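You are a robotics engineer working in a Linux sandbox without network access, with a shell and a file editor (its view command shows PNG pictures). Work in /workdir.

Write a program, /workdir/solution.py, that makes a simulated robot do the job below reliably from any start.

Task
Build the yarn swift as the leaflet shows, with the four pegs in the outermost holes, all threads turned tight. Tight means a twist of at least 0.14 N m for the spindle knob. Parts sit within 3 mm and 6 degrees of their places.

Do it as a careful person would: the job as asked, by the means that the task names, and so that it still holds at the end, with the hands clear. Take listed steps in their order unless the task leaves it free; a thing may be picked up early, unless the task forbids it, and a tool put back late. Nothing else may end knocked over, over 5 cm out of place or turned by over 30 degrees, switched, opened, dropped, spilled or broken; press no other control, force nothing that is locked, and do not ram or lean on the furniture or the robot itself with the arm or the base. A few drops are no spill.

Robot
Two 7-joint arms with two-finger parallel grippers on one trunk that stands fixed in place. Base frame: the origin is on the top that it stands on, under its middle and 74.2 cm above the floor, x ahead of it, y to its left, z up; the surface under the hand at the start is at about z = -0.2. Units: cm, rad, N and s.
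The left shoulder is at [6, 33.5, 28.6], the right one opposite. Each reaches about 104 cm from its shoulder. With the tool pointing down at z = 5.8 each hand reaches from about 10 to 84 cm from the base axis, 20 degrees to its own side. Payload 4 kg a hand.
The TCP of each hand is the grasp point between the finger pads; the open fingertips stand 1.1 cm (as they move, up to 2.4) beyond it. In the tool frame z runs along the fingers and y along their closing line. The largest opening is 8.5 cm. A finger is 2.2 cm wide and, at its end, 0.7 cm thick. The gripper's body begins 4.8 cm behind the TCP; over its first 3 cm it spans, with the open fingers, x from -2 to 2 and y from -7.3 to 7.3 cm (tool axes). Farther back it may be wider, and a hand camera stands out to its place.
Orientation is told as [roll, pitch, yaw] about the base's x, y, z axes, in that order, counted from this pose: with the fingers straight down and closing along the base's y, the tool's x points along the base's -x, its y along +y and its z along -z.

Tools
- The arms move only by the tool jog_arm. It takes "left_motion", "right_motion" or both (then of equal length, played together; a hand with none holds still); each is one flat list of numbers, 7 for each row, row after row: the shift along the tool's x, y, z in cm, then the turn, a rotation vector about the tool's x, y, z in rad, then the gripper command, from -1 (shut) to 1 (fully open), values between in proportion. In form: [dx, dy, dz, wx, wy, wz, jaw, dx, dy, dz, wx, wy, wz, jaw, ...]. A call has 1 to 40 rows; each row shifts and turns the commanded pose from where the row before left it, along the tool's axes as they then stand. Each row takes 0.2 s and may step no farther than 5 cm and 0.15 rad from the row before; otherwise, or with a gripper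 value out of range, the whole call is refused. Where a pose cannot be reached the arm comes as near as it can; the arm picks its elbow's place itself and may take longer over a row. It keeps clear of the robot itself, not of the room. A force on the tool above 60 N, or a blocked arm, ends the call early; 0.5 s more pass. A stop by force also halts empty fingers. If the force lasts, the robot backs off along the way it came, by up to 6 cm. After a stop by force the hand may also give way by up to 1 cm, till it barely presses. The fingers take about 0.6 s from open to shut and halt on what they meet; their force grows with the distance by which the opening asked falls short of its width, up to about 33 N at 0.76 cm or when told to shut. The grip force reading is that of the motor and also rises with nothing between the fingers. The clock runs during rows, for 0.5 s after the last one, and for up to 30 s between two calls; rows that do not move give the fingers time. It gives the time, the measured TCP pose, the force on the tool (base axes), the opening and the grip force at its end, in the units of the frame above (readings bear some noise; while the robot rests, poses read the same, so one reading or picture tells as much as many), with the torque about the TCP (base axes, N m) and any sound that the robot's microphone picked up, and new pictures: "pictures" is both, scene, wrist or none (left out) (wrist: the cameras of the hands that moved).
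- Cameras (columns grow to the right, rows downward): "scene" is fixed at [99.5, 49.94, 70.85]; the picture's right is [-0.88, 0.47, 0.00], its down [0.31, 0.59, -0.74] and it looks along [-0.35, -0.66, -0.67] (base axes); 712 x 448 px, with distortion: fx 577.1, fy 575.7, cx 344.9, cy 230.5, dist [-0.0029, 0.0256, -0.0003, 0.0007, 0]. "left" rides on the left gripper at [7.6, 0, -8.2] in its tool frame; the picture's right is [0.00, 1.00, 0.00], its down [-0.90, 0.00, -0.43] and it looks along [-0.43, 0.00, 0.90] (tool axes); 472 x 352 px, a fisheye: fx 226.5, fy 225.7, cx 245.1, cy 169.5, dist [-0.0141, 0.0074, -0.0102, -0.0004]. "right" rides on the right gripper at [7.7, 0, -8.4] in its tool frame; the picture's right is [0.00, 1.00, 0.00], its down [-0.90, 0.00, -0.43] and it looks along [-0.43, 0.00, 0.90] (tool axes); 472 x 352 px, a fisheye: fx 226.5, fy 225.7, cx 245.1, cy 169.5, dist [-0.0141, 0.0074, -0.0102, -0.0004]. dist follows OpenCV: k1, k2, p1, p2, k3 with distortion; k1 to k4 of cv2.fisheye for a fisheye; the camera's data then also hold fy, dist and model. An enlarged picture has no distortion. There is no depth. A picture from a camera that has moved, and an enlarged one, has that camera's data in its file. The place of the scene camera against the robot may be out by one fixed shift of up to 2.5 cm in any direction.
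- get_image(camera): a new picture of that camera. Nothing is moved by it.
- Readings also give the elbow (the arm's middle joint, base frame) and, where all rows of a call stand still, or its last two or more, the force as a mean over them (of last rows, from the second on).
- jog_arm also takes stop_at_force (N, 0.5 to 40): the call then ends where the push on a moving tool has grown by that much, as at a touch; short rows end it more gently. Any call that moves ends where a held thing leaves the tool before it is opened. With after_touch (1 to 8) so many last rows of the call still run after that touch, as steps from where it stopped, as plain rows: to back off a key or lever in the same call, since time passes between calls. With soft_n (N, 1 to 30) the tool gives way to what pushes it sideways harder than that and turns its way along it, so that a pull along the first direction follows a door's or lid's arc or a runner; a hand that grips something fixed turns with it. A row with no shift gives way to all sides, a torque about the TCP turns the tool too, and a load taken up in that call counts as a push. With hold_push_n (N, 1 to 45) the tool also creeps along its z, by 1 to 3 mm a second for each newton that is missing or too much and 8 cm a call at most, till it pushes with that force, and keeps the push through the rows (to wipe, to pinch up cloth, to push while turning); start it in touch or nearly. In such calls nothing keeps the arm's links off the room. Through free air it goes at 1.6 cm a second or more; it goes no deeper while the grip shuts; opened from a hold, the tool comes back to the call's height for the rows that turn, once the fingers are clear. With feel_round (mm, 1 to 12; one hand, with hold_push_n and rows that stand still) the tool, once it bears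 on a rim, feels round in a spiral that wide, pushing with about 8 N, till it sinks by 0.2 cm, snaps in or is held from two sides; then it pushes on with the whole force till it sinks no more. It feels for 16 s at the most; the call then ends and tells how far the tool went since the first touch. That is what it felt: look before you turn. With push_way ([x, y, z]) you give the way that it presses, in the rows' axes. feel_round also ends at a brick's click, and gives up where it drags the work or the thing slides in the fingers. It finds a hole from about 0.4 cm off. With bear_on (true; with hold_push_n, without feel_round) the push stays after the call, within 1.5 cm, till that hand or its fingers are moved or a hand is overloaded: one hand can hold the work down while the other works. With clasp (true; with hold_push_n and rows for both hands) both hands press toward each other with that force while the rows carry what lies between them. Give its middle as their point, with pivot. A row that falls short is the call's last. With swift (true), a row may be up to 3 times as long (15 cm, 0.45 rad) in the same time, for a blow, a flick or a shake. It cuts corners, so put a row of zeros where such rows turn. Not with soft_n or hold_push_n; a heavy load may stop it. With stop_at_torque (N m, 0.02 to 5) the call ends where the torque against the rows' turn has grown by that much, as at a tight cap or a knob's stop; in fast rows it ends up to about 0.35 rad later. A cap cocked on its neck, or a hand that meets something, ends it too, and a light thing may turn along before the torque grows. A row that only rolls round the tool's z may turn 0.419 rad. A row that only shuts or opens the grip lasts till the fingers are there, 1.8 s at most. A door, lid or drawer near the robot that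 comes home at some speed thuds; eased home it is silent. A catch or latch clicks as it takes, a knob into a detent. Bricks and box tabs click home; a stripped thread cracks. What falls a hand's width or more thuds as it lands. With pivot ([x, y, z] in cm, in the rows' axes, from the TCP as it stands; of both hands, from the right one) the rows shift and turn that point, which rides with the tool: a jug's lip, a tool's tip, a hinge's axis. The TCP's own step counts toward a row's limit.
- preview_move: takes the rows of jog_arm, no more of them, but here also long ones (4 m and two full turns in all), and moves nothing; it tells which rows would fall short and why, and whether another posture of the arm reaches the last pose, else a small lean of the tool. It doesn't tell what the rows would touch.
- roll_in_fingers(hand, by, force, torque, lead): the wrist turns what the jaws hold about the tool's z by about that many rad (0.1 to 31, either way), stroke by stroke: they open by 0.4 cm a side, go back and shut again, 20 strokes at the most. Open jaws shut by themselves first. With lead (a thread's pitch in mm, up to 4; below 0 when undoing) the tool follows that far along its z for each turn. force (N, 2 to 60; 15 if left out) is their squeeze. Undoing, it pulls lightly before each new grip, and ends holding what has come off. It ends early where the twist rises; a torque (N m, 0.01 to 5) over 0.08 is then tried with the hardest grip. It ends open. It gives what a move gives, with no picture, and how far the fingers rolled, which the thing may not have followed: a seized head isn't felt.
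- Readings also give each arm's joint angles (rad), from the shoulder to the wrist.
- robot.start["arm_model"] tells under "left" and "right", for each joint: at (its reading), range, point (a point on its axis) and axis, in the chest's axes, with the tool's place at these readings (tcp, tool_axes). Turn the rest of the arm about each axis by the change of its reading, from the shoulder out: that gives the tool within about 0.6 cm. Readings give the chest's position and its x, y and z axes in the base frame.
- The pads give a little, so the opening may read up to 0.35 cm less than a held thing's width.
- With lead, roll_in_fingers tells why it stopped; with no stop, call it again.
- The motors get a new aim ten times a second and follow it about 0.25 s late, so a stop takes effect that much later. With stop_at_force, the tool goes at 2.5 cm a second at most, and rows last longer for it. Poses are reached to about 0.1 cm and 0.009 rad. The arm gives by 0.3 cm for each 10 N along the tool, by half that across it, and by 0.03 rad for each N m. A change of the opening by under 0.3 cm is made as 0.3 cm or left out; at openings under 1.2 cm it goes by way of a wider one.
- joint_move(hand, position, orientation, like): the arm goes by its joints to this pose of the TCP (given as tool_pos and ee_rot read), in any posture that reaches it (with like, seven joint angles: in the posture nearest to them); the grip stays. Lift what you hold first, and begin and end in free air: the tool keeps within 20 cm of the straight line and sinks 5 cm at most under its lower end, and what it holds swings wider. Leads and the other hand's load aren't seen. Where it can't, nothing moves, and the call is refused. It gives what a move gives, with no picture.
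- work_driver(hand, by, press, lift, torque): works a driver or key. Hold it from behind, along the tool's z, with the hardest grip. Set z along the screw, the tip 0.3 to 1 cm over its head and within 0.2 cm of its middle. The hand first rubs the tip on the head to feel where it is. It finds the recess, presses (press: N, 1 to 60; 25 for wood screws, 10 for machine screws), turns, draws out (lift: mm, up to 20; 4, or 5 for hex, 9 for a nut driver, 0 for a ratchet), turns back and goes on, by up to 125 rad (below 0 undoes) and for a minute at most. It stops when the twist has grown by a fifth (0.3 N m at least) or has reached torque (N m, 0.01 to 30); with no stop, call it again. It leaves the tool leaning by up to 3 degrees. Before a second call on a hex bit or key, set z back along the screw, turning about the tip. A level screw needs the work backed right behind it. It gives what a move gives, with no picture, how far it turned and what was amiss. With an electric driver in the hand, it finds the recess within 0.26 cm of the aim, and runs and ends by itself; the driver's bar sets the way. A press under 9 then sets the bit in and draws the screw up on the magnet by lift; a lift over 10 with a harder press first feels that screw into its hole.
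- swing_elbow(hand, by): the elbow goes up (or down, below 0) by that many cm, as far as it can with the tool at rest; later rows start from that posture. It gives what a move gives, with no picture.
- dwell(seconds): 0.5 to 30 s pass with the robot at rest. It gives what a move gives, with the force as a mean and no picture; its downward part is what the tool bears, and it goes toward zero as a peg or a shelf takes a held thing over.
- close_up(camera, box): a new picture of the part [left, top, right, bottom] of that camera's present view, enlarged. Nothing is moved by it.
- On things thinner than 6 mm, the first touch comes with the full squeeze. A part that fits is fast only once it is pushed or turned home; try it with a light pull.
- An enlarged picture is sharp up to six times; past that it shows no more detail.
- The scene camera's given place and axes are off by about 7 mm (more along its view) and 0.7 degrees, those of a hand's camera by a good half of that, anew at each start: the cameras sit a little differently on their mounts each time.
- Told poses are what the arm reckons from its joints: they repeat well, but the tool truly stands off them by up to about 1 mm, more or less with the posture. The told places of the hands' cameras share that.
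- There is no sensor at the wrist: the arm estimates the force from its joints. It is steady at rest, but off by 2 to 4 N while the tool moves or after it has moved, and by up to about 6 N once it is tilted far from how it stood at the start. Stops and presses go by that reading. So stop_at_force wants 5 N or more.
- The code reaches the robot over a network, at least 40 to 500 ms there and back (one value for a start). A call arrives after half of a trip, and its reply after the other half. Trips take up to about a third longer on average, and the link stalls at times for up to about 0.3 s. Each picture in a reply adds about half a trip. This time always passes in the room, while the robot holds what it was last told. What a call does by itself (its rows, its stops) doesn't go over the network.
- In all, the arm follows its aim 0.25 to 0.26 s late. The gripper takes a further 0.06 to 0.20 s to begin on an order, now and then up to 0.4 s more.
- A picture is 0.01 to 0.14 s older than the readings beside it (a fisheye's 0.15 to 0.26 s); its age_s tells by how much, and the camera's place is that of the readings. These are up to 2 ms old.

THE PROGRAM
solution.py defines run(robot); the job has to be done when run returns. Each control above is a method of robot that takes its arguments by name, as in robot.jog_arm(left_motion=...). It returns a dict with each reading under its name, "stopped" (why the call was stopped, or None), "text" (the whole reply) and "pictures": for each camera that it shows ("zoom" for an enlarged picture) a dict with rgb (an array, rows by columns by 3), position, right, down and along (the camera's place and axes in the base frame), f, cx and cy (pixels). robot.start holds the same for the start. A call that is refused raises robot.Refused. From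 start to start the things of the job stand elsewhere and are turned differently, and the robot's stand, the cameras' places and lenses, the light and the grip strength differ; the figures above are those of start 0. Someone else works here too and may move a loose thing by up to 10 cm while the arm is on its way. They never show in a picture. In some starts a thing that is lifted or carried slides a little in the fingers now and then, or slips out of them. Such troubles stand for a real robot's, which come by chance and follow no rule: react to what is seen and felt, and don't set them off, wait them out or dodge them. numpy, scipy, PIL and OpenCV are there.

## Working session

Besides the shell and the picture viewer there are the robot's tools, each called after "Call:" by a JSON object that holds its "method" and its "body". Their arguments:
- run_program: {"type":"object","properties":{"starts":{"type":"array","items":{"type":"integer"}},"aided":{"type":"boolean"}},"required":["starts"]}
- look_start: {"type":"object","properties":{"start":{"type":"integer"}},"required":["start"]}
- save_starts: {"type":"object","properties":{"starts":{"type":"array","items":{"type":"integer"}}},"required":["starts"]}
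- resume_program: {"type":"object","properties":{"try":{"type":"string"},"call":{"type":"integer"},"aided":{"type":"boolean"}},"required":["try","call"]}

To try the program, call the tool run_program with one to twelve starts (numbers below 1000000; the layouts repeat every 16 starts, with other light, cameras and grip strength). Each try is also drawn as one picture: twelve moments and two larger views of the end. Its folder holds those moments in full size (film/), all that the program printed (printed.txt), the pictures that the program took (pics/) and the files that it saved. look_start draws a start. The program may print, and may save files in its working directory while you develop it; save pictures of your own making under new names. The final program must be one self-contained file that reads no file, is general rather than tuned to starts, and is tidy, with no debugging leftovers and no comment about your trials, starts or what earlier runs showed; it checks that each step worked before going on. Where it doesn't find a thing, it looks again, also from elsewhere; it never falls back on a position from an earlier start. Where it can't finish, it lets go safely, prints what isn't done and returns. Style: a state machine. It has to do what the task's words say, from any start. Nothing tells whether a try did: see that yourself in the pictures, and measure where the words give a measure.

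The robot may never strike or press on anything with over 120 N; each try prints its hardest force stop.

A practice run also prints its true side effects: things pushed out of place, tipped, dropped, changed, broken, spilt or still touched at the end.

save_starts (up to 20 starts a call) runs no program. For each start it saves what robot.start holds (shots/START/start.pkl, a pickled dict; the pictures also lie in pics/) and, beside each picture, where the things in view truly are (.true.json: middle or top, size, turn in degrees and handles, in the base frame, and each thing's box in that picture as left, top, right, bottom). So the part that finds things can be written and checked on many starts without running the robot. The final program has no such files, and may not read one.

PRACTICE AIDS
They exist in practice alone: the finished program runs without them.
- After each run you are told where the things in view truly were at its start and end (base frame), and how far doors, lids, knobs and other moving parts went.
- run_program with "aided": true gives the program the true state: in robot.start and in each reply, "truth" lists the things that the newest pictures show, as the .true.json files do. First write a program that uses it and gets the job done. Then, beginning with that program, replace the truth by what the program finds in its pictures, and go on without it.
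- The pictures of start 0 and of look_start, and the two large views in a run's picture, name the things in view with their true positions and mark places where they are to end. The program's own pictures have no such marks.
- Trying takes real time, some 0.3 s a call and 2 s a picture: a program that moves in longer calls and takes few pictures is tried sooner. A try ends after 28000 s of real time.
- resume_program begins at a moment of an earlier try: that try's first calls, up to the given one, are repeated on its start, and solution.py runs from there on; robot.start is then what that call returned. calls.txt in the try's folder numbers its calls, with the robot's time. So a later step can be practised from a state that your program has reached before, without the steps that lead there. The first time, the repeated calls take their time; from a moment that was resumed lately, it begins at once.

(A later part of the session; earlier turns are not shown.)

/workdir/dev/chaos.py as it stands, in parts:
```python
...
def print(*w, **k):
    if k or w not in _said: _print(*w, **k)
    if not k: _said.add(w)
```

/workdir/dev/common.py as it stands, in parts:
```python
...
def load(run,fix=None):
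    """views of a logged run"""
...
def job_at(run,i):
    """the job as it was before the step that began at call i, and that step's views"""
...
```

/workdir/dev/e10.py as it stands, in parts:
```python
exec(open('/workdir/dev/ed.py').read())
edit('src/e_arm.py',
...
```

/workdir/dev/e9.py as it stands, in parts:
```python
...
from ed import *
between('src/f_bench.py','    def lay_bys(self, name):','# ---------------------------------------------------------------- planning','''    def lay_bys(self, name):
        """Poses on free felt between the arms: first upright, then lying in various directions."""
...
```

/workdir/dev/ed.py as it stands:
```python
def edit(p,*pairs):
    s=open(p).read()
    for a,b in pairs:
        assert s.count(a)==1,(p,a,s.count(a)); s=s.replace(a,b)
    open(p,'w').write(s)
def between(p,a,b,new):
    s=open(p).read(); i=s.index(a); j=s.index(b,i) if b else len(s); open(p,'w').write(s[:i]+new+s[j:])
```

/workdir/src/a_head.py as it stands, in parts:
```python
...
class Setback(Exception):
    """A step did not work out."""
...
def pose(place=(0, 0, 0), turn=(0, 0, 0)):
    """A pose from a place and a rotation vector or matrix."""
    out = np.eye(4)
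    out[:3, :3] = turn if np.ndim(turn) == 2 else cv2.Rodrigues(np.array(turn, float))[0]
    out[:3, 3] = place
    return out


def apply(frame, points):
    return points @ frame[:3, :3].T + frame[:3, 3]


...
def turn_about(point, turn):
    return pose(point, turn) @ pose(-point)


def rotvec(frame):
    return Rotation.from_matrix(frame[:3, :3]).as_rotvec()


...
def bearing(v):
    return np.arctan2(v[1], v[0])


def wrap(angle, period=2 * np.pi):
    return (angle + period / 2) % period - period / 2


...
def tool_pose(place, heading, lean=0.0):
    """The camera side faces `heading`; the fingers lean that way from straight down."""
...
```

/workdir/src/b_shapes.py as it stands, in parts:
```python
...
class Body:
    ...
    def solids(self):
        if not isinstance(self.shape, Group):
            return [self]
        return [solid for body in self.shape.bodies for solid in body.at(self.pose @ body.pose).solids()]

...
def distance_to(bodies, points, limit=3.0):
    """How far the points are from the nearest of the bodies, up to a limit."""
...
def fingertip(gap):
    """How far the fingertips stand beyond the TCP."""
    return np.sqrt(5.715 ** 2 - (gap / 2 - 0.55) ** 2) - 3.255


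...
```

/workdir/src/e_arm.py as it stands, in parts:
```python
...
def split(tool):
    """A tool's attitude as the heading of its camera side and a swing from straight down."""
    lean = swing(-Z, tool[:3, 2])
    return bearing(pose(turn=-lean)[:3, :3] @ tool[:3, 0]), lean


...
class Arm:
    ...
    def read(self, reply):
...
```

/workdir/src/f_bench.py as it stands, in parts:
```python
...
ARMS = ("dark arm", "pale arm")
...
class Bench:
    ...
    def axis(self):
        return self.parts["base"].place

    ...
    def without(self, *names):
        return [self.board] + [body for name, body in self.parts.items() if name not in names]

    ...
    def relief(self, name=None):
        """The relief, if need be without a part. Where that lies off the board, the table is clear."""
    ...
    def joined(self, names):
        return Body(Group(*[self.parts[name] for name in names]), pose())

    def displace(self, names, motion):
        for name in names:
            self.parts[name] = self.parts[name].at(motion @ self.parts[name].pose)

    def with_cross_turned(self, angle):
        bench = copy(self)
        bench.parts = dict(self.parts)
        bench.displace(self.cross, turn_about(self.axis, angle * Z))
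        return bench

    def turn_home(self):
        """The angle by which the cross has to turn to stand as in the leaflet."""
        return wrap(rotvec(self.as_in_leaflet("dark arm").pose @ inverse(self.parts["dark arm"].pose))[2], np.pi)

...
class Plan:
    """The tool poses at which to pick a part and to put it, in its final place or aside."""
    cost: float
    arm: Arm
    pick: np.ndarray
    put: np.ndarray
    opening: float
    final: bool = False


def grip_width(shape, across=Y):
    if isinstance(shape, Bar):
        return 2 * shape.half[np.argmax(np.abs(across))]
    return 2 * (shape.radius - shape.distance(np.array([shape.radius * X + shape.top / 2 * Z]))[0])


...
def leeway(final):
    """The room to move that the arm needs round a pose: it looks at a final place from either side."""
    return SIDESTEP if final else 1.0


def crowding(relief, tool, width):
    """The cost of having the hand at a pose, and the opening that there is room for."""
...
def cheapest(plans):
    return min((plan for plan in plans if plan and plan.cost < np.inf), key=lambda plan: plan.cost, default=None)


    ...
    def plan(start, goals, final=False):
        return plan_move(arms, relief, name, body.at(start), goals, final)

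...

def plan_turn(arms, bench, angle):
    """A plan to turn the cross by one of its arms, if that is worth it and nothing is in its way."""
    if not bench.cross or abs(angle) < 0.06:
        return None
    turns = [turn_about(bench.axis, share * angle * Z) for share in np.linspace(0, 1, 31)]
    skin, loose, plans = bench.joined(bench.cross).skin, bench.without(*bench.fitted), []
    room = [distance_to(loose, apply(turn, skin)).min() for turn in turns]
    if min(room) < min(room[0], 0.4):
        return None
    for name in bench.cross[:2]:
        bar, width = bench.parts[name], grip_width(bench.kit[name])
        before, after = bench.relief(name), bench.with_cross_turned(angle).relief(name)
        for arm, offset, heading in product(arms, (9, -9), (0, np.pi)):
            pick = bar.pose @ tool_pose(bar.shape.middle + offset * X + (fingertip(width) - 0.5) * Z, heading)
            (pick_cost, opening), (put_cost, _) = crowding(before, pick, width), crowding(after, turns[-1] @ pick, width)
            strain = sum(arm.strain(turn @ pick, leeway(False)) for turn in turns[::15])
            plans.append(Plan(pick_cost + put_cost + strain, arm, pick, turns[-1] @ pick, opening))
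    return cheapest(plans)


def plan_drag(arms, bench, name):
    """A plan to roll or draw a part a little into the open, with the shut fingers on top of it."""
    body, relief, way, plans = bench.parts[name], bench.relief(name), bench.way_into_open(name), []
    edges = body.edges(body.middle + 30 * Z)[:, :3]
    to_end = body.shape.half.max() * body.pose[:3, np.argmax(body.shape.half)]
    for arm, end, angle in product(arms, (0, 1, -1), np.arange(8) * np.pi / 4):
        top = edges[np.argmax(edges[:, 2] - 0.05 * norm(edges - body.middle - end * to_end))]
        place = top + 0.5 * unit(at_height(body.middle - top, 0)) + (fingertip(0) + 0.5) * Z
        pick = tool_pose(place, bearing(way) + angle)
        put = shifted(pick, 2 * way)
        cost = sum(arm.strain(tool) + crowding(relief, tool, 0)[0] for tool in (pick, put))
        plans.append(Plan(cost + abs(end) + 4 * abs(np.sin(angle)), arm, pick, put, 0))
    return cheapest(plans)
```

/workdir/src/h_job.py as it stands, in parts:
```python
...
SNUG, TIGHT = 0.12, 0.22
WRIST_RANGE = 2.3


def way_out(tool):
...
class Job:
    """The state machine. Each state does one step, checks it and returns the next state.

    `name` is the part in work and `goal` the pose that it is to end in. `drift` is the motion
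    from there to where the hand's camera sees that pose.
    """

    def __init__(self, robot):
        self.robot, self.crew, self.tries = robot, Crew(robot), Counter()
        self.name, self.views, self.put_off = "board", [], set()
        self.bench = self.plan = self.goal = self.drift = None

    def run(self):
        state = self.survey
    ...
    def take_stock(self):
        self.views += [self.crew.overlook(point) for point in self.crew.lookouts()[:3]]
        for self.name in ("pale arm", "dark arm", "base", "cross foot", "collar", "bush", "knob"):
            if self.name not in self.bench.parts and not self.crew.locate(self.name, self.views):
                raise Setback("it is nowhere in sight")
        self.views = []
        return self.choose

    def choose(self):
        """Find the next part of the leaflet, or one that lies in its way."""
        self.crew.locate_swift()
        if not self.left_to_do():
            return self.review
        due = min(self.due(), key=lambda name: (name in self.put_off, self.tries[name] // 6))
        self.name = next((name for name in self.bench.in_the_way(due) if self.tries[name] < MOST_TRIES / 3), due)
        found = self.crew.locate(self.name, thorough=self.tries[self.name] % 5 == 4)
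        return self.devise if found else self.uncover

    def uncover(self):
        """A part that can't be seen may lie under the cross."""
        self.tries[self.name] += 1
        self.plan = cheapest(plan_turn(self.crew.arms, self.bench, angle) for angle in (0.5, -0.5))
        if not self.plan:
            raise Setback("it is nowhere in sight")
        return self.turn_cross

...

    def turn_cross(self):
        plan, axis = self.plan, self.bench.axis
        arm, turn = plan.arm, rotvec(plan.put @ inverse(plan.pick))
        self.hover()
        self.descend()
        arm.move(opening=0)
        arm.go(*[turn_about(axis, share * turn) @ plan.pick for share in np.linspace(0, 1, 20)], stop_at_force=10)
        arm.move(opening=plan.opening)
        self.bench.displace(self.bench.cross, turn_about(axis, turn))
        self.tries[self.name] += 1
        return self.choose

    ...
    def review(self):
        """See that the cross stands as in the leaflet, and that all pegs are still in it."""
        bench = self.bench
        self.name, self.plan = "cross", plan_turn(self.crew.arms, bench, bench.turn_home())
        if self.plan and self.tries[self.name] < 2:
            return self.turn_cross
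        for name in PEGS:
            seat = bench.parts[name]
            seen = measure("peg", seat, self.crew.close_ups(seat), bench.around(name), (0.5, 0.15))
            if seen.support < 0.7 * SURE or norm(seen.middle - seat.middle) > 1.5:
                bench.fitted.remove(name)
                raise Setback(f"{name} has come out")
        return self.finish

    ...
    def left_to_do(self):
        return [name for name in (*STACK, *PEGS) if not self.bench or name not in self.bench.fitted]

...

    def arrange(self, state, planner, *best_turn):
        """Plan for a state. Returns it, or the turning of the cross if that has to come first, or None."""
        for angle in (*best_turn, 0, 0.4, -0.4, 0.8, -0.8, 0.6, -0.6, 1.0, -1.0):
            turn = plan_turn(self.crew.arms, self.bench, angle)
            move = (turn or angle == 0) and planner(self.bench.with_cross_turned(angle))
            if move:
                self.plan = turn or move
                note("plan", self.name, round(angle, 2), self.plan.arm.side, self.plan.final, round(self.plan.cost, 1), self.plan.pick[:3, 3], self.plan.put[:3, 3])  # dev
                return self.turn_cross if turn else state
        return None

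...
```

```bash
cd /workdir && cat > dev/t74.py <<'E'
import glob,pickle,numpy as np,sys
np.set_printoptions(precision=2,suppress=True,linewidth=170)
def things(t): return t['things'] if isinstance(t,dict) else t
out=pickle.load(open('/workdir/dev/joints.pkl','rb'))
for run in sys.argv[1:]:
    L=out[run]; I=[i for i,e in enumerate(L) if e[3]=='screw_on knob' and e[0]=='dwell']; print(run)
    for i in range(I[-1]-22,I[-1]+1):
        n,kw,r,t=L[i]; T={x['name']:x for x in things(r.get('truth') or [])}
        h='left' if 'left_motion' in kw else 'right' if 'right_motion' in kw else globals().get('h','left')
        k=T.get('spindle knob',{}); 
        print(i+1,n[:3],len(kw.get(h+'_motion',[]))//7,round(r['time_s']-L[i-1][2]['time_s'],1),'yaw',r[h+'_ee_rot'][2],'gap',r[h+'_finger_gap'],r[h+'_force'],'Mz',r[h+'_moment'][2],'base',T.get('swift base',{}).get('yaw'),'knob',k.get('yaw'),k.get('centre',[0]*3)[2],(r['stopped'] or '')[11:70])
print(k)
E
python3 dev/t74.py 059_start509 036_start81 035_start64
```

```text
059_start509
387 jog 3 1.2 yaw 2.454 gap 4.74 [-1.4, 1.0, 0.3] Mz -0.12 base 87.0 knob 6.0 8.9 
388 jog 2 1.0 yaw 2.454 gap 4.74 [-1.6, 0.6, -0.1] Mz -0.01 base 87.0 knob 6.0 8.9 
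389 jog 1 1.2 yaw 2.454 gap 3.03 [-1.2, 0.5, -0.2] Mz -0.05 base 87.0 knob 6.0 8.9 
390 jog 18 1.9 yaw 2.167 gap 3.03 [0.3, 0.6, 0.4] Mz 0.17 base 87.0 knob -11.0 8.9 row 6 (left hand): the torque grew by the amount asked; the
391 jog 7 2.0 yaw 2.046 gap 3.03 [-4.3, 0.4, 15.1] Mz 0.1 base 87.0 knob -18.0 8.9 
392 dwe 0 1.6 yaw 2.046 gap 3.03 [-4.1, 0.4, 15.1] Mz 0.09 base 87.0 knob -18.0 8.9 
393 jog 1 1.4 yaw 2.046 gap 4.74 [0.3, -1.3, 0.9] Mz 0.08 base 87.0 knob -18.0 8.9 
394 dwe 0 1.8 yaw 2.046 gap 4.74 [0.4, -1.3, 0.9] Mz 0.08 base 87.0 knob -18.0 8.9 
395 jog 3 1.2 yaw 2.046 gap 4.74 [-0.3, 1.0, -0.4] Mz 0.03 base 87.0 knob -18.0 8.9 
396 jog 2 1.0 yaw 2.045 gap 4.74 [-1.1, 1.8, 0.3] Mz 0.04 base 87.0 knob -18.0 8.9 
397 jog 1 1.2 yaw 2.045 gap 3.03 [-0.6, 2.7, 2.4] Mz 0.06 base 87.0 knob -18.0 8.9 
398 jog 15 2.1 yaw 1.585 gap 3.03 [-0.6, 1.1, -0.4] Mz -0.22 base 90.0 knob -44.0 8.9 row 8 (left hand): the torque grew by the amount asked; the
399 jog 7 2.0 yaw 1.485 gap 3.03 [-3.1, 1.2, 11.7] Mz 0.49 base 88.0 knob -49.0 8.9 
400 dwe 0 1.6 yaw 1.483 gap 3.03 [-3.0, 1.2, 11.7] Mz 0.45 base 88.0 knob -49.0 8.9 
401 jog 1 1.7 yaw 1.485 gap 4.74 [-0.2, 0.5, -0.9] Mz 0.15 base 88.0 knob -49.0 8.9 
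402 dwe 0 1.6 yaw 1.485 gap 4.74 [-0.2, 0.5, -0.9] Mz 0.16 base 88.0 knob -49.0 8.9 
403 jog 3 1.2 yaw 1.469 gap 4.74 [0.3, 0.1, 0.4] Mz -0.15 base 88.0 knob -49.0 8.9 
404 jog 2 1.0 yaw 1.485 gap 4.74 [-1.6, -0.5, 1.0] Mz 0.03 base 88.0 knob -49.0 8.9 
405 jog 1 1.7 yaw 1.487 gap 3.03 [0.2, -1.1, 1.7] Mz 0.11 base 88.0 knob -49.0 8.9 
406 jog 7 2.0 yaw 1.38 gap 3.07 [-1.9, -0.5, 12.2] Mz 0.35 base 83.0 knob -54.0 8.9 
407 dwe 0 1.6 yaw 1.379 gap 3.07 [-1.8, -0.5, 12.3] Mz 0.29 base 83.0 knob -54.0 8.9 
408 jog 1 1.4 yaw 1.38 gap 4.74 [-1.5, 0.3, 0.4] Mz -0.04 base 83.0 knob -54.0 8.9 
409 dwe 0 1.6 yaw 1.38 gap 4.74 [-1.6, 0.3, 0.3] Mz -0.04 base 83.0 knob -54.0 8.9 
036_start81
313 jog 36 8.1 yaw -1.223 gap 4.71 [2.0, -0.3, 0.8] Mz -0.08 base 85.0 knob 82.0 8.9 
314 jog 2 1.3 yaw -1.225 gap 4.71 [1.5, 0.3, 2.7] Mz 0.01 base 85.0 knob 82.0 8.9 
315 jog 1 1.6 yaw -1.225 gap 3.19 [2.4, 0.9, 2.6] Mz -0.01 base 85.0 knob 82.0 8.9 
316 jog 38 8.9 yaw 0.468 gap 3.19 [-0.3, 2.3, 11.0] Mz 0.07 base 85.0 knob 179.0 8.8 
317 jog 7 2.3 yaw 0.349 gap 3.19 [0.2, 1.6, 10.7] Mz 0.01 base 85.0 knob 172.0 8.8 
318 dwe 0 2.0 yaw 0.349 gap 3.19 [0.3, 1.4, 10.7] Mz 0.0 base 85.0 knob 172.0 8.8 
319 jog 1 1.7 yaw 0.347 gap 4.71 [0.5, 0.5, 1.1] Mz -0.02 base 85.0 knob 172.0 8.8 
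320 dwe 0 1.9 yaw 0.347 gap 4.71 [0.4, 0.5, 1.0] Mz -0.02 base 85.0 knob 172.0 8.8 
321 jog 36 8.2 yaw -1.225 gap 4.71 [1.5, 0.2, 1.0] Mz 0.02 base 85.0 knob 172.0 8.8 
322 jog 2 1.3 yaw -1.227 gap 4.71 [1.6, 0.7, 2.3] Mz 0.1 base 85.0 knob 172.0 8.8 
323 jog 1 1.8 yaw -1.227 gap 3.19 [1.6, 1.1, 3.0] Mz 0.08 base 85.0 knob 172.0 8.8 
324 jog 38 4.8 yaw -2.988 gap 3.12 [0.5, 0.6, 1.3] Mz -0.15 base 77.0 knob 85.0 8.8 row 18 (left hand): the torque grew by the amount asked; th
325 jog 7 2.3 yaw -3.094 gap 3.12 [0.0, 2.1, 10.0] Mz 0.45 base 73.0 knob 79.0 8.8 
326 dwe 0 2.0 yaw -3.096 gap 3.12 [0.1, 2.0, 10.1] Mz 0.39 base 73.0 knob 79.0 8.8 
327 jog 1 1.9 yaw -3.094 gap 4.77 [0.4, 0.3, 0.7] Mz 0.04 base 73.0 knob 79.0 8.8 
328 dwe 0 1.9 yaw -3.094 gap 4.77 [0.4, 0.4, 0.9] Mz 0.05 base 73.0 knob 79.0 8.8 
329 jog 3 1.6 yaw -3.11 gap 4.77 [2.0, -0.1, 0.5] Mz -0.01 base 73.0 knob 79.0 8.8 
330 jog 2 1.3 yaw -3.095 gap 4.77 [1.0, 0.1, 1.1] Mz -0.04 base 73.0 knob 79.0 8.8 
331 jog 1 2.0 yaw -3.095 gap 3.12 [1.6, -0.6, 2.5] Mz -0.05 base 73.0 knob 79.0 8.8 
332 jog 7 2.3 yaw 3.086 gap 3.12 [-0.9, -0.4, 11.4] Mz 0.44 base 67.0 knob 73.0 8.8 
333 dwe 0 2.0 yaw 3.084 gap 3.12 [-0.5, -0.3, 11.4] Mz 0.37 base 67.0 knob 73.0 8.8 
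334 jog 1 1.7 yaw 3.084 gap 4.77 [1.0, -1.3, 1.6] Mz -0.02 base 67.0 knob 73.0 8.8 
335 dwe 0 1.9 yaw 3.084 gap 4.77 [0.9, -1.2, 1.7] Mz -0.02 base 67.0 knob 73.0 8.8 
035_start64
349 jog 2 1.5 yaw -0.232 gap 4.83 [0.2, 1.1, 0.0] Mz 0.05 base 97.0 knob -13.0 9.6 
350 jog 1 1.3 yaw -0.232 gap 3.32 [0.2, 1.5, 0.4] Mz 0.12 base 97.0 knob -13.0 9.6 
351 jog 5 1.7 yaw -0.244 gap 3.27 [-1.4, 0.2, -0.9] Mz -0.04 base 101.0 knob -8.0 9.6 row 5 (right hand): the torque grew by the amount asked; th
352 jog 7 2.3 yaw -0.363 gap 3.24 [-2.0, -3.8, 11.1] Mz 0.24 base 101.0 knob -8.0 9.6 
353 dwe 0 1.9 yaw -0.363 gap 3.24 [-2.1, -3.6, 10.9] Mz 0.19 base 101.0 knob -8.0 9.6 
354 jog 1 1.9 yaw -0.363 gap 4.89 [0.2, 0.5, -0.4] Mz 0.19 base 101.0 knob -8.0 9.6 
355 dwe 0 1.9 yaw -0.363 gap 4.89 [0.2, 0.4, -0.3] Mz 0.18 base 101.0 knob -8.0 9.6 
356 jog 3 1.5 yaw -0.233 gap 4.89 [1.4, 0.2, -1.5] Mz 0.11 base 101.0 knob -8.0 9.6 
357 jog 2 1.3 yaw -0.233 gap 4.89 [0.8, -0.9, -1.2] Mz 0.2 base 101.0 knob -8.0 9.6 
358 jog 1 1.4 yaw -0.236 gap 3.27 [0.0, 0.0, 2.2] Mz 0.11 base 101.0 knob -8.0 9.6 
359 jog 38 2.6 yaw -0.588 gap 3.21 [-1.4, -0.2, 0.4] Mz 0.0 base 92.0 knob -18.0 9.6 row 7 (right hand): the torque grew by the amount asked; th
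360 jog 7 2.2 yaw -0.694 gap 3.21 [-1.5, -1.1, 10.1] Mz 0.49 base 86.0 knob -24.0 9.6 
361 dwe 0 1.9 yaw -0.697 gap 3.21 [-1.4, -1.2, 10.1] Mz 0.5 base 86.0 knob -24.0 9.6 
362 jog 1 1.7 yaw -0.695 gap 4.89 [-1.0, -0.1, -0.1] Mz 0.13 base 86.0 knob -24.0 9.6 
363 dwe 0 1.9 yaw -0.695 gap 4.89 [-0.8, -0.1, 0.1] Mz 0.13 base 86.0 knob -24.0 9.6 
364 jog 6 2.0 yaw -0.248 gap 4.89 [-0.3, 0.5, 0.4] Mz 0.02 base 86.0 knob -24.0 9.6 
365 jog 2 1.3 yaw -0.23 gap 4.89 [0.1, 1.2, 0.6] Mz 0.18 base 86.0 knob -24.0 9.6 
366 jog 1 2.0 yaw -0.228 gap 3.24 [0.8, 2.4, 0.8] Mz 0.19 base 86.0 knob -24.0 9.6 
367 jog 5 1.7 yaw -0.239 gap 3.21 [0.3, -1.0, 0.8] Mz 0.13 base 82.0 knob -28.0 9.6 row 5 (right hand): the torque grew by the amount asked; th
368 jog 7 2.3 yaw -0.344 gap 3.24 [-2.3, -2.3, 11.4] Mz 0.5 base 78.0 knob -32.0 9.6 
369 dwe 0 1.9 yaw -0.346 gap 3.24 [-2.1, -2.1, 11.2] Mz 0.42 base 78.0 knob -32.0 9.6 
370 jog 1 1.9 yaw -0.346 gap 4.89 [-0.9, 0.2, -0.5] Mz 0.05 base 78.0 knob -32.0 9.6 
371 dwe 0 1.8 yaw -0.346 gap 4.89 [-0.9, 0.1, -0.4] Mz 0.05 base 78.0 knob -32.0 9.6 
{'name': 'spindle knob', 'centre': [57.1, 2.5, 9.6], 'size': [3.3, 3.3, 2.1], 'yaw': -32.0, 'tilt': 0, 'foot_top_z': [8.5, 10.7]}
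```

```bash
cd /workdir && cat src/b_shapes.py; cat dev/mock.py | head -120
```

```text
# ---------------------------------------------------------------- shapes

BOX_GRID = np.array(list(product(np.linspace(-1, 1, 5), repeat=3)))


def line(a, b, spacing=0.3):
    """An edge as rows of point and direction."""
    a, b = np.array([a, b], float)
    count = int(norm(b - a) / spacing) + 1
    points = a + np.outer((np.arange(count) + 0.5) / count, b - a)
    return np.c_[points, np.tile(unit(b - a), (count, 1))]


def ring(centre, radius, count=36):
    angles = np.arange(count) * 2 * np.pi / count
    return np.c_[centre + radius * compass(angles), compass(angles + np.pi / 2)]


def rectangle(left, right, half_width, z, spacing=0.3):
    corners = [(left, -half_width, z), (right, -half_width, z),
               (right, half_width, z), (left, half_width, z)]
    return np.vstack([line(corners[i - 1], corners[i], spacing) for i in range(4)])


def box_distance(points, middle, half):
    out = np.abs(points - middle) - half
    inside = np.maximum(np.maximum(out[..., 0], out[..., 1]), out[..., 2])
    return norm(np.maximum(out, 0)) + np.minimum(inside, 0)


def box_skin(middle, half, spacing=1.0):
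    """Points all over the faces of a box."""
    points = np.array(list(product(*[np.linspace(-1, 1, int(2 * h / spacing) + 2) for h in half])))
    return middle + half * points[np.abs(points).max(1) == 1]


class Shape:
    """A solid within a box (`middle`, `half`), with points all over its `skin`.

    It tells its edges as seen from an eye, and its distance from points (below 0 inside).
    `flutes` is how far its true edges stray from those.
    """

    flutes = 0.0

    @cached_property
    def core(self):
        """Points well inside."""
        points = self.middle + 0.7 * self.half * BOX_GRID
        return points[self.distance(points) < 0]


class Turned(Shape):
    """A solid of revolution about z. Its profile is a closed loop of (radius, height)."""

    def __init__(self, scale, *profile, flutes=0.0):
        self.profile, self.flutes = scale * np.array(profile, float), flutes
        self.radius, self.top = self.profile.max(0)
        self.bottom = self.profile[:, 1].min()
        self.middle = Z * (self.top + self.bottom) / 2
        self.half = np.array([self.radius, self.radius, (self.top - self.bottom) / 2])
        slopes = np.array([bearing(b - a) for a, b in self.walls()])
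        sharp = wrap(slopes - np.roll(slopes, 1)) > 0.4
        self.rings = np.vstack([ring(z * Z, r) for r, z in self.profile[sharp] if r > 0])
        self.skin = np.vstack([ring(z * Z, r, 8)[:, :3] for a, b in self.walls()
                               for r, z in np.linspace(a, b, int(norm(b - a)) + 2)])

    def walls(self):
        return zip(self.profile, np.roll(self.profile, -1, axis=0))

    def edges(self, eye):
        found = [self.rings]
        for (r0, z0), (r1, z1) in self.walls():
            if z1 - z0 < 0.25:
                continue
            cosine = (r0 + (r1 - r0) * (eye[2] - z0) / (z1 - z0)) / (norm(eye[:2]) + 1e-9)
            if abs(cosine) < 0.95:
                for out in compass(bearing(eye) + np.arccos(cosine) * np.array([-1, 1])):
                    found.append(line(r0 * out + z0 * Z, r1 * out + z1 * Z, 0.12))
        return np.vstack(found)

    def distance(self, points):
        at = np.c_[norm(points[:, :2]) + 1e-6, points[:, 2]]
        nearest, inside = np.full(len(at), np.inf), np.zeros(len(at), bool)
        for a, b in self.walls():
            if a[0] > 0 or b[0] > 0:
                share = np.clip((at - a) @ (b - a) / norm(b - a) ** 2, 0, 1)
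                nearest = np.minimum(nearest, norm(at - a - np.outer(share, b - a)))
            if a[1] != b[1]:
                crossing = a[0] + (at[:, 1] - a[1]) * (b[0] - a[0]) / (b[1] - a[1])
                inside ^= ((a[1] > at[:, 1]) != (b[1] > at[:, 1])) & (at[:, 0] < crossing)
        return np.where(inside, -nearest, nearest)


class Bar(Shape):
    """A bar along x, with holes (place, radius) and a half-lap notch above (1) or below (-1)."""

    def __init__(self, scale, length, notch, holes):
        self.half = scale * np.array([length / 2, 1.8, 1.0])
        self.middle, self.bottom, self.top = scale * Z, 0.0, 2.0 * scale
        self.notch, self.holes = notch, scale * np.reshape(holes, (-1, 2))
        self.lap, self.mouth = 1.84 * scale, 2.04 * scale
        self.skin = box_skin(self.middle, self.half)
        self.skin = self.skin[self.distance(self.skin) < 0.01]
        end, side, mid = self.half
        cut_face, whole_face = mid + notch * mid, mid - notch * mid
        found = [rectangle(-end, end, side, whole_face), rectangle(-self.lap, self.lap, side, mid),
                 rectangle(-end, -self.mouth, side, cut_face), rectangle(self.mouth, end, side, cut_face)]
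        for place, radius in self.holes:
            for z in (whole_face, cut_face if place else mid):
                found.append(ring(place * X + z * Z, radius))
        self.lines = np.vstack(found)
        for (x, z), sign, y in product(((end, whole_face), (self.lap, mid)), (-1, 1), (-side, side)):
            found.append(line((sign * x, y, z), (sign * x, y, cut_face), 0.1))
        self.lines_from_side = np.vstack(found)

    def edges(self, eye):
        return self.lines_from_side if abs(eye[1]) > 1.5 * abs(eye[2]) else self.lines

    def distance(self, points):
        lap = box_distance(points, self.middle * (1 + self.notch), (self.lap, 9, self.half[2]))
        out = np.maximum(box_distance(points, self.middle, self.half), -lap)
        for place, radius in self.holes:
            out = np.maximum(out, radius - np.hypot(points[:, 0] - place, points[:, 1]))
        return out


class Block(Shape):
    """A plain box whose top face has an outline, and a rim inside that if given."""

    def __init__(self, scale, length, width, bottom, top, rim=0.0):
        self.bottom, self.top = scale * bottom, scale * top
        self.middle = Z * (self.top + self.bottom) / 2
        self.half = scale * np.array([length, width, top - bottom]) / 2
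        self.skin = self.middle + self.half * BOX_GRID
        x, y, _ = self.half
        self.lines = np.vstack([rectangle(inset - x, x - inset, y - inset, self.top, x / 60 + 0.2)
                                for inset in {0.0, rim * scale}])

    def edges(self, eye):
        return self.lines

    def distance(self, points):
        return box_distance(points, self.middle, self.half)


class Group(Shape):
    """Bodies that move as one."""

    def __init__(self, *bodies):
        self.bodies = bodies
        self.skin = np.vstack([body.skin for body in bodies])
        self.half = np.ptp(self.skin, axis=0) / 2
        self.middle = self.skin.min(0) + self.half

    def edges(self, eye):
        return np.vstack([body.edges(eye) for body in self.bodies])

    def distance(self, points):
        return np.min([body.distance(points) for body in self.bodies], axis=0)


def kit(scale):
    """The shapes of the kit. A part's origin is the middle of the face that it sits on."""
    bore = [(0, 0.45)]
    holes = bore + [(side * place, 0.5) for side in (-1, 1) for place in (12, 15, 18)]

    def sleeve(radius, height):
        return Turned(scale, (0.55, 0), (radius, 0), (radius, height - 0.04), (radius - 0.04, height),
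                      (0.55, height), (0.45, height - 0.1), (0.45, 0.1))

    rack = Body(Block(scale, 3.6, 27, 0, 2), pose(37.25 * scale * X))
    spindle = Turned(scale, (0, 1), (0.4, 1), (0.4, 9.1), (0.295, 9.2), (0, 9.2))
    return {
        "board": Group(Body(Block(scale, 82, 33, -1, 0, rim=0.4), pose()), rack),
        "base": Group(Body(Bar(scale, 26, 1, []), pose()), Body(spindle, pose())),
        "spindle": spindle,
        "cross foot": Bar(scale, 26, -1, bore),
        "dark arm": Bar(scale, 40, 1, holes),
        "pale arm": Bar(scale, 40, -1, holes),
        "bush": sleeve(1.59, 2.8),
        "collar": sleeve(1.49, 1.0),
        "knob": Turned(scale, (0.52, 0), (1.68, 0), (1.645, 2.2), (0, 2.2), (0, 1.6), (0.45, 1.6), flutes=0.035),
        "peg": Turned(scale, (0, -1.6), (0.37, -1.6), (0.47, -1.5), (0.47, 0), (1.1, 0), (1.1, 0.4),
                      (0.7, 1.25), (0.7, 8.0), (1.1, 8.5), (0.95, 9.08), (0.5, 9.6), (0, 9.6)),
    }


@dataclass(eq=False)
class Body:
    """A shape at a pose. `support` is the share of its edges that pictures bore out."""
    shape: object
    pose: np.ndarray
    support: float = 0.0
    growth: float = 1.0

    @property
    def place(self):
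        return self.pose[:3, 3]

    @property
    def middle(self):
        return apply(self.pose, self.shape.middle)

    @property
    def skin(self):
        return apply(self.pose, self.shape.skin)

    @property
    def core(self):
        return apply(self.pose, self.shape.core)

    def solids(self):
        if not isinstance(self.shape, Group):
            return [self]
        return [solid for body in self.shape.bodies for solid in body.at(self.pose @ body.pose).solids()]

    def at(self, frame):
        return Body(self.shape, frame)

    def turned(self, turn):
        return self.at(turn_about(self.middle, turn) @ self.pose)

    def edges(self, eye):
        local = self.shape.edges(apply(inverse(self.pose), eye))
        return np.c_[apply(self.pose, local[:, :3]), local[:, 3:] @ self.pose[:3, :3].T]

    def distance(self, points):
        local = apply(inverse(self.pose), points)
        out = box_distance(local, self.shape.middle, self.shape.half)
        near = out < 1.0
        if near.any():
            out[near] = self.shape.distance(local[near])
        return out


def distance_to(bodies, points, limit=3.0):
    """How far the points are from the nearest of the bodies, up to a limit."""
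    out = np.full(points.shape[:-1], limit)
    low, high = points.reshape(-1, 3).min(0) - limit, points.reshape(-1, 3).max(0) + limit
    for body in bodies:
        half = np.abs(body.pose[:3, :3]) @ body.shape.half
        if np.all(body.middle + half > low) and np.all(body.middle - half < high):
            out = np.minimum(out, body.distance(points))
    return out


def fingertip(gap):
    """How far the fingertips stand beyond the TCP."""
    return np.sqrt(5.715 ** 2 - (gap / 2 - 0.55) ** 2) - 3.255


def hand_boxes(gap):
    """The hand as boxes (middle, half size) in the tool frame: fingers, palm, cameras, wrist."""
    tip, side = fingertip(gap), gap / 2
    spans = [((-1.1, 1.1), (side, side + 0.75), (tip - 0.7, tip)),
             ((-1.1, 1.1), (side, side + 1.4), (tip - 3.8, tip - 0.7)),
             ((-1.8, 1.8), (side, side + 3.3), (tip - 5.0, tip - 3.8)),
             ((-1.9, 1.9), (side * 0.6, side * 0.6 + 4.7), (-4.8, tip - 5.0))]
    spans = [(x, both, z) for x, y, z in spans for both in (y, (-y[1], -y[0]))]
    spans += [((-2.0, 2.0), (-7.0, 7.0), (-9.0, -4.8)),
              ((4.0, 9.9), (-1.4, 1.4), (-11.5, -8.2)),
              ((-5.6, -3.0), (-1.9, 1.9), (-12.0, -8.1)),
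              ((3.0, 8.1), (-4.8, 4.8), (-16.5, -14.1)),
              ((-3.8, 3.8), (-3.8, 3.8), (-34.0, -9.8))]
    return [(np.mean(s, 1), np.ptp(s, axis=1) / 2) for s in np.array(spans)]


def finger_bodies(gap):
    return [Body(Block(1, 2 * x, 2 * y, -z, z), pose(middle)) for middle, (x, y, z) in hand_boxes(gap)[:8]]


@lru_cache(maxsize=None)
def hand_skin(gap):
    """Points all over the fingers, and all over the rest of the hand."""
    boxes = hand_boxes(gap)
    return (np.vstack([box_skin(*box, 1.2) for box in boxes[:4]]),
            np.vstack([box_skin(*box, 2.0) for box in boxes[4:]]))


"""Crude local stand-in for the robot: python3 dev/mock.py LAYOUT [slip chance] [seed]; runs /workdir/solution.py in /tmp/mock"""
exec(open('/workdir/dev/common.py').read())
import os,runpy
COL={'base':(205,130,100),'cross foot':(205,135,105),'bush':(120,95,85),'dark arm':(120,95,82),'pale arm':(245,220,160),'collar':(240,240,238),'knob':(225,205,120),'peg':(160,95,55),'board':(215,180,110)}
def boxq(lo,hi):
    out=[]
    for ax in range(3):
        u,v=(ax+1)%3,(ax+2)%3
        U=np.linspace(lo[u],hi[u],int((hi[u]-lo[u])/1.3)+2); W=np.linspace(lo[v],hi[v],int((hi[v]-lo[v])/1.3)+2)
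        for side,c in((-1,lo[ax]),(1,hi[ax])):
            for i in range(len(U)-1):
                for j in range(len(W)-1):
                    q=np.zeros((4,3)); q[:,ax]=c; q[:,u]=U[[i,i+1,i+1,i]]; q[:,v]=W[[j,j,j+1,j+1]]; out.append((q[::side],1,0))
    return out
@lru_cache(None)
def mesh(sh):
    out=[]; A=compass(np.linspace(0,2*np.pi,33))
    if isinstance(sh,Turned):
        for a,b in sh.walls():
            if a[0]==b[0]==0: continue
            P=np.linspace(a,b,int(norm(b-a)/1.)+2)
            for p,q in zip(P,P[1:]): out+=[(np.array([p[0]*A[i]+p[1]*Z,p[0]*A[i+1]+p[1]*Z,q[0]*A[i+1]+q[1]*Z,q[0]*A[i]+q[1]*Z]),.3 if q[1]<p[1] else 1,0) for i in range(32)]
    elif isinstance(sh,Bar):
        x,y,z=sh.half; out=boxq((-x,-y,0),(-sh.lap,y,2*z))+boxq((sh.lap,-y,0),(x,y,2*z))+[(q,.6 if sh.notch>0 else 1,0) for q,_,_ in boxq((-sh.lap,-y,z*(sh.notch<0)),(sh.lap,y,z+z*(sh.notch<0)))]
        for p,r in sh.holes:
            c=p*X+Z*(z if not p and sh.notch>0 else 2*z); out+=[(np.array([c,c+r*A[i],c+r*A[i+2],c+r*A[i+4]]),.2,.9) for i in range(0,32,4)]
    else: out=boxq(sh.middle-sh.half,sh.middle+sh.half)
    return [np.array(c) for c in zip(*out)]
class Mock:
    class Refused(Exception): pass
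    def __init__(s,st,slip,seed):
        s.rng=np.random.default_rng(seed); s.slip=slip
        s.start=pickle.load(open(f'/workdir/shots/{st}/start.pkl','rb')); s.T=truth(st); s.B,s.s=tboard(s.T); s.K=kit(s.s)
        s.b=b=Bench(Body(s.K['board'],s.B),s.s); s.P=b.parts
        for t in s.T:
            if t['name'] in NAMES and 'peg' not in t['name']:
                n=NAMES[t['name']]; body=tbody(t,b.kit)
                if t['tilt']>5: body=body.at(pose(t['centre'],pose(turn=s.B[:3,0]*np.radians(t['tilt']))[:3,:3]@(body.pose[:3,:3] if 'foot' in n else s.B[:3,:3]))@pose(-body.shape.middle))
                else: body=body.at(pose(at_height(t['centre'],s.B[2,3]),Z*np.radians(t['yaw'])))
                s.P[n]=body
        for n,f in zip(PEGS,b.rack_places()): s.P[n]=Body(b.kit['peg'],f)
        s.A={h:Arm(s,h) for h in('left','right')}; s.held={}; s.t=0; s.turned=0; s.cam={h:dict(s.start['pictures'][h]) for h in s.A}
        n=s.rng.normal(size=(500,1000)); s.tex=1+.25*blur(n,2)+.4*blur(n,8)
        s.start=dict(s.start,pictures={h:s.pic(h) for h in s.A},truth=s.T); s.last=None; s.mz=0
    def pic(s,h,box=None):
        a=s.A[h]; C=a.tool@a.mount; p=dict(s.cam[h]); H,W=352,472
        if box:
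            d=(np.array([box[0]+box[2],box[1]+box[3]])/2-(p['cx'],p['cy']))/p['f']; C=C@pose(turn=(-d[1],d[0],0)); H=W
            f=236/np.tan((box[2]-box[0])/2/p['f']); p=dict(f=f,cx=236,cy=236)
        p.update(position=C[:3,3],right=C[:3,0],down=C[:3,1],along=C[:3,2],rgb=np.zeros((H,W,3),np.uint8))
        if not box: p['dist']=[0,0,0,0]
        v=View(p,np.eye(4),a.tool,a.gap); d=(np.dstack(np.meshgrid(np.arange(W),np.arange(H)))-v.centre)/v.focal
        r=norm(d)+1e-9; ray=np.dstack([d,np.ones((H,W)) if box else r/np.tan(r)]); L=inverse(s.B)@C; ray=ray@L[:3,:3].T
        hit=L[:3,3]+ray*(L[2,3]/np.maximum(-ray[...,2],1e-3))[...,None]; e=(np.abs(hit[...,:2])-s.s*np.array([41,16.5])).max(-1)
        im=cv2.remap(s.tex,(hit[...,:2]*10+(500,250)).clip(-9,2000).astype(np.float32),None,1)[...,None]*np.array([95,115,130.])
        im[e>-.4]=COL['board']; im[e>0]=(150,125,90); im=u8(im); Q=[]
        for n,b in list(s.P.items())+[('board',s.b.board.solids()[1])]:
            for so in b.solids():
                q,k,bias=mesh(so.shape); q=apply(so.pose,q); N=unit(np.cross(q[:,2]-q[:,0],q[:,3]-q[:,1])); to=C[:3,3]-q.mean(1)
                ok=(np.sum(N*to,1)>0)&(unit(-to)@C[:3,2]>.45); col=np.array((190,190,195) if so.shape is s.b.kit['spindle'] else COL[kind_of(n)])*(k*(.62+.38*N[:,2]+.08*N[:,0]))[:,None]
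                Q+=zip((bias-norm(to))[ok],(v.project(q[ok])[0]*16).astype(np.int32),col[ok].tolist())
        for so in finger_bodies(a.gap+.05):
            q=apply(a.tool@so.pose,mesh.__wrapped__(so.shape)[0]); to=C[:3,3]-q.mean(1); ok=unit(-to)@C[:3,2]>.3
            Q+=zip(-norm(to)[ok],(v.project(q[ok])[0]*16).astype(np.int32),[(40,40,40)]*len(q))
        for _,q,c in sorted(Q,key=lambda x:x[0]): cv2.fillConvexPoly(im,q,c,cv2.LINE_8,4)
        p['rgb']=u8(blur(im,.8)+s.rng.normal(size=im.shape)*2); return p
    def reply(s,stopped=None):
        r={'stopped':stopped,'text':stopped or '','time_s':s.t,'pictures':{}}
        for h,a in s.A.items():
            r.update({h+'_tool_pos':a.tool[:3,3].copy(),h+'_ee_rot':Rotation.from_matrix(a.tool[:3,:3]@np.diag([-1,1,-1])).as_euler('xyz'),h+'_finger_gap':a.gap,h+'_force':np.zeros(3),h+'_moment':s.mz*Z,h+'_elbow':a.highest_elbow(a.tool),h+'_joint angles':[0,.5,0,0,0,0,-a.sign*a.roll]})
        return r
    def joint_move(s,hand,position,orientation,like):
        a=s.A[hand]; a.tool=pose(position,Rotation.from_euler('xyz',orientation).as_matrix()@np.diag([-1,1,-1])); a.roll=a.twist(a.tool); s.say('joint move roll',a.roll); return s.reply()
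    def get_image(s,camera): return {'pictures':{camera:s.pic(camera)}}
    def close_up(s,camera,box):
        assert 0<=box[0]<box[2]<=472 and 0<=box[1]<box[3]<=352
        return {'pictures':{'zoom':s.pic(camera,box)}}
    def dwell(s,seconds): assert .5<=seconds<=30; s.t+=seconds; return s.reply()
    def say(s,*w):
        if w!=s.last: print('  MOCK',round(s.t),*w)
        s.last=w
    def release(s,h):
        n,_=s.held.pop(h); b=s.P[n]; s.mz=0
        if n in STACK and norm((b.place-s.P['base'].place)[:2])<.25:
            seat=s.b.seats(n)[0]; s.P[n]=b.at(pose(seat[:3,3]+Z*(n=='knob')*.9*(1-s.turned/44),b.pose[:3,:3] if n=='dark arm' else seat[:3,:3])); return
        if n in PEGS and tilt(b.pose)<.1 and any(norm(b.place-f[:3,3])<1.3 for f in s.b.seats(n)+s.b.rack_places()):
            s.P[n]=b.at(min(s.b.seats(n)+s.b.rack_places(),key=lambda f:norm(b.place-f[:3,3]))); return
        fall=b.skin[:,2].min()-s.B[2,3]; roll=round(tilt(b.pose)/(np.pi/2))*np.pi/2; yaw=bearing(b.pose[:3,2])+np.pi/2 if roll else bearing(b.pose[:3,0])
        if n in PEGS and not roll or fall>2 and n in('bush','knob'): roll=np.pi/2*(1 if n in PEGS else s.rng.integers(3)); yaw=s.rng.uniform(0,7)
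        r=resting(b.shape,(pose(turn=yaw*Z)@pose(turn=roll*X))[:3,:3])
        for k in range(999):
            s.P[n]=r.at(shifted(r.pose,at_height(b.middle+s.rng.normal(size=3)*k*.1,s.B[2,3])))
            if s.b.relief(n).lift(s.P[n].skin,2. if fall>1 else .2,0)<.1: break
        s.say('laid',n,round(fall,1),round(roll,1))
    def jog_arm(s,stop_at_force=None,stop_at_torque=None,hold_push_n=None,**kw):
        h='left' if 'left_motion' in kw else 'right'; a=s.A[h]; rows=np.reshape(kw[h+'_motion'],(-1,7)); s.t+=.7
        assert 1<=len(rows)<=40 and norm(rows[:,:3]).max()<=5 and abs(rows[:,6]).max()<=1
        assert all(norm(r[3:6])<=(.15 if r[3] or r[4] else .419) for r in rows)
        for r in rows:
            s.t+=.2; old=a.tool; a.tool=a.tool@pose(r[:3],r[3:6]); a.roll+=wrap(a.twist(a.tool)-a.roll); want=(r[6]+1)*4.25
            if abs(a.roll)>2.9: s.say('WRIST STOP',h)
            if norm(apply(a.tool,-31*Z)-a.shoulder)>73.5: s.say('OUT OF REACH',h)
            if h in s.held and want>a.gap: s.release(h)
            if h not in s.held:
                for n,b in s.P.items():
                    if n!='base' and want<grip_width(b.shape)<=a.gap and b.distance(apply(a.tool,np.array([[0,.5,1.8],[-.7,.5,2.2],[.7,.5,2.2]]))).min()<.1: s.held[h]=n,inverse(a.tool)@b.pose; want=grip_width(b.shape)
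                a.gap=want
            n=s.held.get(h,[None])[0]; hand=apply(a.tool,np.vstack(hand_skin(round(a.gap,1)))); hit=None
            if n: s.P[n]=s.P[n].at(a.tool@s.held[h][1])
            on=n=='knob' and norm((s.P[n].place-s.P['base'].place)[:2])<.25
            for m,b in list(s.P.items())+[('board',s.b.board)]:
                if m!=n and distance_to([b],hand,.1).min()<(-.7 if m in PEGS else -.1): hit='hand',m
                if n and m!=n and not(n in PEGS and m=='board' and tilt(s.P[n].pose)<.1) and min(distance_to([b],s.P[n].skin,.1).min(),distance_to([s.P[n]],b.skin,.1).min())<-.13: hit=n,m
            if on and s.P[n].place[2]<s.B[2,3]+8*s.s+.9*(1-s.turned/44)-.15: hit=n,'thread'
            if on and abs(r[5])>.005 and hold_push_n:
                s.turned+=r[5]; a.tool=shifted(a.tool,Z*(s.B[2,3]+8*s.s+.9*max(0,1-s.turned/44)-s.P[n].place[2]))
                if s.turned>44:
                    s.turned=44; s.mz=.45
                    if stop_at_torque: return s.reply('torque')
            if hit and stop_at_force and r[:3]@a.tool[2,:3]<0:
```

```bash
cd /workdir && grep -n "square_up" src/*.py; cat > dev/e11.py <<'E'
exec(open('/workdir/dev/ed.py').read())
edit('src/f_bench.py',
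('''    def with_cross_turned(self, angle):
        bench = copy(self)
        bench.parts = dict(self.parts)
        bench.displace(self.cross, turn_about(self.axis, angle * Z))
        return bench
''','''    def with_turned(self, names, angle):
        bench = copy(self)
        bench.parts = dict(self.parts)
        bench.displace(names, turn_about(self.axis, angle * Z))
        return bench
'''),
('''    """The tool poses at which to pick a part and to put it, in its final place or aside."""
''','''    """The tool poses at which to pick a part and to put it: in its final place, aside, or round the spindle."""
'''),
('''    final: bool = False
''','''    final: bool = False
    turning: tuple = ()
'''))
between('src/f_bench.py','def plan_turn(','def plan_drag(','''def plan_turn(arms, bench, names, angle):
    """A plan to turn the cross or the whole swift by one of its bars, if that is worth it and nothing is in the way."""
    if not names or abs(angle) < 0.06:
        return None
    turns = [turn_about(bench.axis, share * angle * Z) for share in np.linspace(0, 1, 31)]
    skin, loose, plans = bench.joined(names).skin, bench.without(*bench.fitted), []
    off_felt = skin[skin[:, 2] > bench.axis[2] + 0.7]
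    room = [distance_to(loose, apply(turn, off_felt)).min() for turn in turns]
    if min(room) < min(room[0], 0.4):
        return None
    for name in names[:2]:
        bar, before, after = bench.parts[name].solids()[0], bench.relief(name), bench.with_turned(names, angle).relief(name)
        width, (radius, leans) = grip_width(bar.shape), (9, (0,)) if name in ARMS else (10.5, (0.55, -0.55, 0.8, -0.8))
        for arm, offset, heading, lean in product(arms, (radius, -radius), (0, np.pi), leans):
            pick = bar.pose @ tool_pose(bar.shape.middle + offset * X, heading, lean)
            pick = pick @ pose((0.5 - 0.9 * abs(lean) - fingertip(width)) * Z)
            (pick_cost, opening), (put_cost, _) = crowding(before, pick, width), crowding(after, turns[-1] @ pick, width)
            strain = sum(arm.strain(turn @ pick, leeway(False)) for turn in turns[::15])
            plans.append(Plan(pick_cost + put_cost + strain, arm, pick, turns[-1] @ pick, opening, turning=tuple(names)))
    return cheapest(plans)


''')
edit('src/h_job.py',
('''    from there to where the hand's camera sees that pose.
''','''    from there to where the hand's camera sees that pose. `stance` is how the base stood at first.
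'''),
('self.bench = self.plan = self.goal = self.drift = None','self.bench = self.plan = self.goal = self.drift = self.stance = None'),
('''        self.views = []
        return self.choose
''','''        self.views, self.stance = [], self.bench.parts["base"].pose
        return self.choose
'''),
('''        if not self.left_to_do():
            return self.review
''','''        if not self.left_to_do():
            return self.review
        if self.bench.fitted[-1] == "knob" and abs(self.turn_back()) > ASKEW and self.tries["base"] < 2:
            return self.square_up
'''),
('''    def uncover(self):''','''    def square_up(self):
        """Where the swift has turned along with the tight knob, turn it back by a foot."""
        self.name, self.plan = "base", plan_turn(self.crew.arms, self.bench, self.bench.fitted, self.turn_back())
        if not self.plan:
            raise Setback("it can't be turned back")
        return self.turn

    def uncover(self):'''),
('''cheapest(plan_turn(self.crew.arms, self.bench, angle) for angle in (0.5, -0.5))
        if not self.plan:
            raise Setback("it is nowhere in sight")
        return self.turn_cross''','''cheapest(plan_turn(self.crew.arms, self.bench, self.bench.cross, angle) for angle in (0.5, -0.5))
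        if not self.plan:
            raise Setback("it is nowhere in sight")
        return self.turn'''),
('    def turn_cross(self):\n','    def turn(self):\n'),
('self.bench.displace(self.bench.cross, turn_about(axis, turn))','self.bench.displace(plan.turning, turn_about(axis, turn))'),
('''plan_turn(self.crew.arms, bench, bench.turn_home())
        if self.plan and self.tries[self.name] < 2:
            return self.turn_cross''','''plan_turn(self.crew.arms, bench, bench.cross, bench.turn_home())
        if self.plan and self.tries[self.name] < 2:
            return self.turn'''),
('''            turn = plan_turn(self.crew.arms, self.bench, angle)
            move = (turn or angle == 0) and planner(self.bench.with_cross_turned(angle))''','''            turn = plan_turn(self.crew.arms, self.bench, self.bench.cross, angle)
            move = (turn or angle == 0) and planner(self.bench.with_turned(self.bench.cross, angle))'''),
('return self.turn_cross if turn else state','return self.turn if turn else state'),
('''    def arrange(self, state''','''    def turn_back(self):
        """The angle by which the swift has to turn to stand as at first."""
        return wrap(rotvec(self.stance @ inverse(self.bench.parts["base"].pose))[2], np.pi)

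    def arrange(self, state'''),
('WRIST_RANGE = 2.3\n','WRIST_RANGE = 2.3\nASKEW = 0.09\n'))
E
python3 dev/e11.py && grep -n "turn_cross\|with_cross" src/*.py; cat > dev/t75.py <<'E'
exec(open('/workdir/dev/common.py').read())
seen=set()
for f in sorted(glob.glob('/workdir/runs/0[345]*/snap.pkl'))[::-1]:
    run=f.split('/')[-2]; lay=int(run.split('start')[1])%16
    if lay in seen: continue
    S=pickle.load(open(f,'rb')); I=[i for i,(t,s) in S.items() if s and s['fitted'][-1]=='knob']
    if not I: continue
    try: j,V=job_at(run,I[0])
    except Exception as e: continue
    seen.add(lay); b0=j.bench; out=[]
    for a,c in((-.55,0),(-.25,0),(-.1,0),(.15,0),(-.3,.4),(-.3,.78)):
        b=b0.with_turned(b0.fitted,a).with_turned(b0.cross,c); t=time.time(); p=plan_turn(j.crew.arms,b,b.fitted,-a)
        out.append(p and f"{p.arm.side[0]}{p.cost:.1f}/{np.degrees(bearing(p.pick[:3,3]-b.axis)):.0f}/{np.arcsin(p.pick[2,0]):.2f}")
    print(lay,run,I[0],out,round(time.time()-t,1))
E
python3 dev/t75.py
```

```text
2 059_start514 400 ['r0.2/-124/0.80', 'r0.3/-107/0.55', 'r0.3/-98/0.55', 'r0.4/-84/0.55', None, None] 0.1
13 059_start509 418 ['r0.2/-129/0.80', 'r0.3/-111/0.80', 'r0.3/-103/0.55', 'r0.4/-88/0.55', None, None] 0.1
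5 055_start421 352 ['r0.2/-120/0.80', 'r0.3/-103/0.55', 'l0.3/-94/-0.55', 'r0.4/-80/0.55', None, None] 0.1
4 055_start420 390 ['r0.3/-117/0.80', 'l0.3/-100/-0.55', 'l0.2/-91/-0.55', 'r0.5/-77/0.55', None, None] 0.1
11 055_start411 353 ['r0.4/-120/0.80', 'r0.4/-103/0.55', 'r0.5/-94/0.55', 'r0.6/-80/0.55', None, None] 0.1
10 055_start410 366 ['r0.3/-127/0.80', 'r0.3/-109/0.55', 'r0.4/-101/0.55', 'r0.5/-87/0.55', None, None] 0.1
9 055_start409 385 ['l0.2/12/-0.55', 'l0.2/29/-0.55', 'l0.2/38/-0.80', 'l0.2/52/-0.80', None, None] 0.1
8 054_start408 472 ['r0.3/-121/0.80', 'r0.3/-104/0.55', 'r0.4/-96/0.55', 'r0.5/-81/0.55', None, None] 0.1
7 054_start407 401 ['r0.4/-119/0.80', 'r0.5/-101/0.55', 'r0.5/-93/0.55', 'r0.7/-79/0.55', None, None] 0.1
1 054_start321 399 ['r0.3/-126/0.80', 'r0.3/-109/0.55', 'r0.4/-100/0.55', 'r0.5/-86/0.55', None, None] 0.1
3 048_start67 459 ['r0.2/-126/0.80', 'r0.2/-108/0.55', 'r0.3/-100/0.55', 'r0.4/-86/0.55', None, None] 0.1
14 047_start206 500 ['r0.4/-126/0.80', 'r0.4/-109/0.55', 'r0.5/-100/0.55', 'r0.6/-86/0.55', None, None] 0.1
12 043_start204 402 ['r0.2/-122/0.80', 'r0.2/-105/0.55', 'r0.3/-96/0.55', 'l0.2/-82/-0.55', None, None] 0.1
0 036_start80 394 ['r0.5/-118/0.55', 'r0.6/-101/0.55', 'r0.6/-92/0.55', 'r0.6/-78/-0.80', None, None] 0.1
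6 035_start70 403 ['r0.3/-121/0.80', 'r0.4/-104/0.55', 'r0.4/-96/0.55', 'r0.5/-81/0.55', None, None] 0.1
15 035_start63 341 ['r0.3/-118/0.80', 'l0.3/-101/-0.55', 'l0.2/-92/-0.55', 'l0.4/-78/-0.55', None, None] 0.1
```

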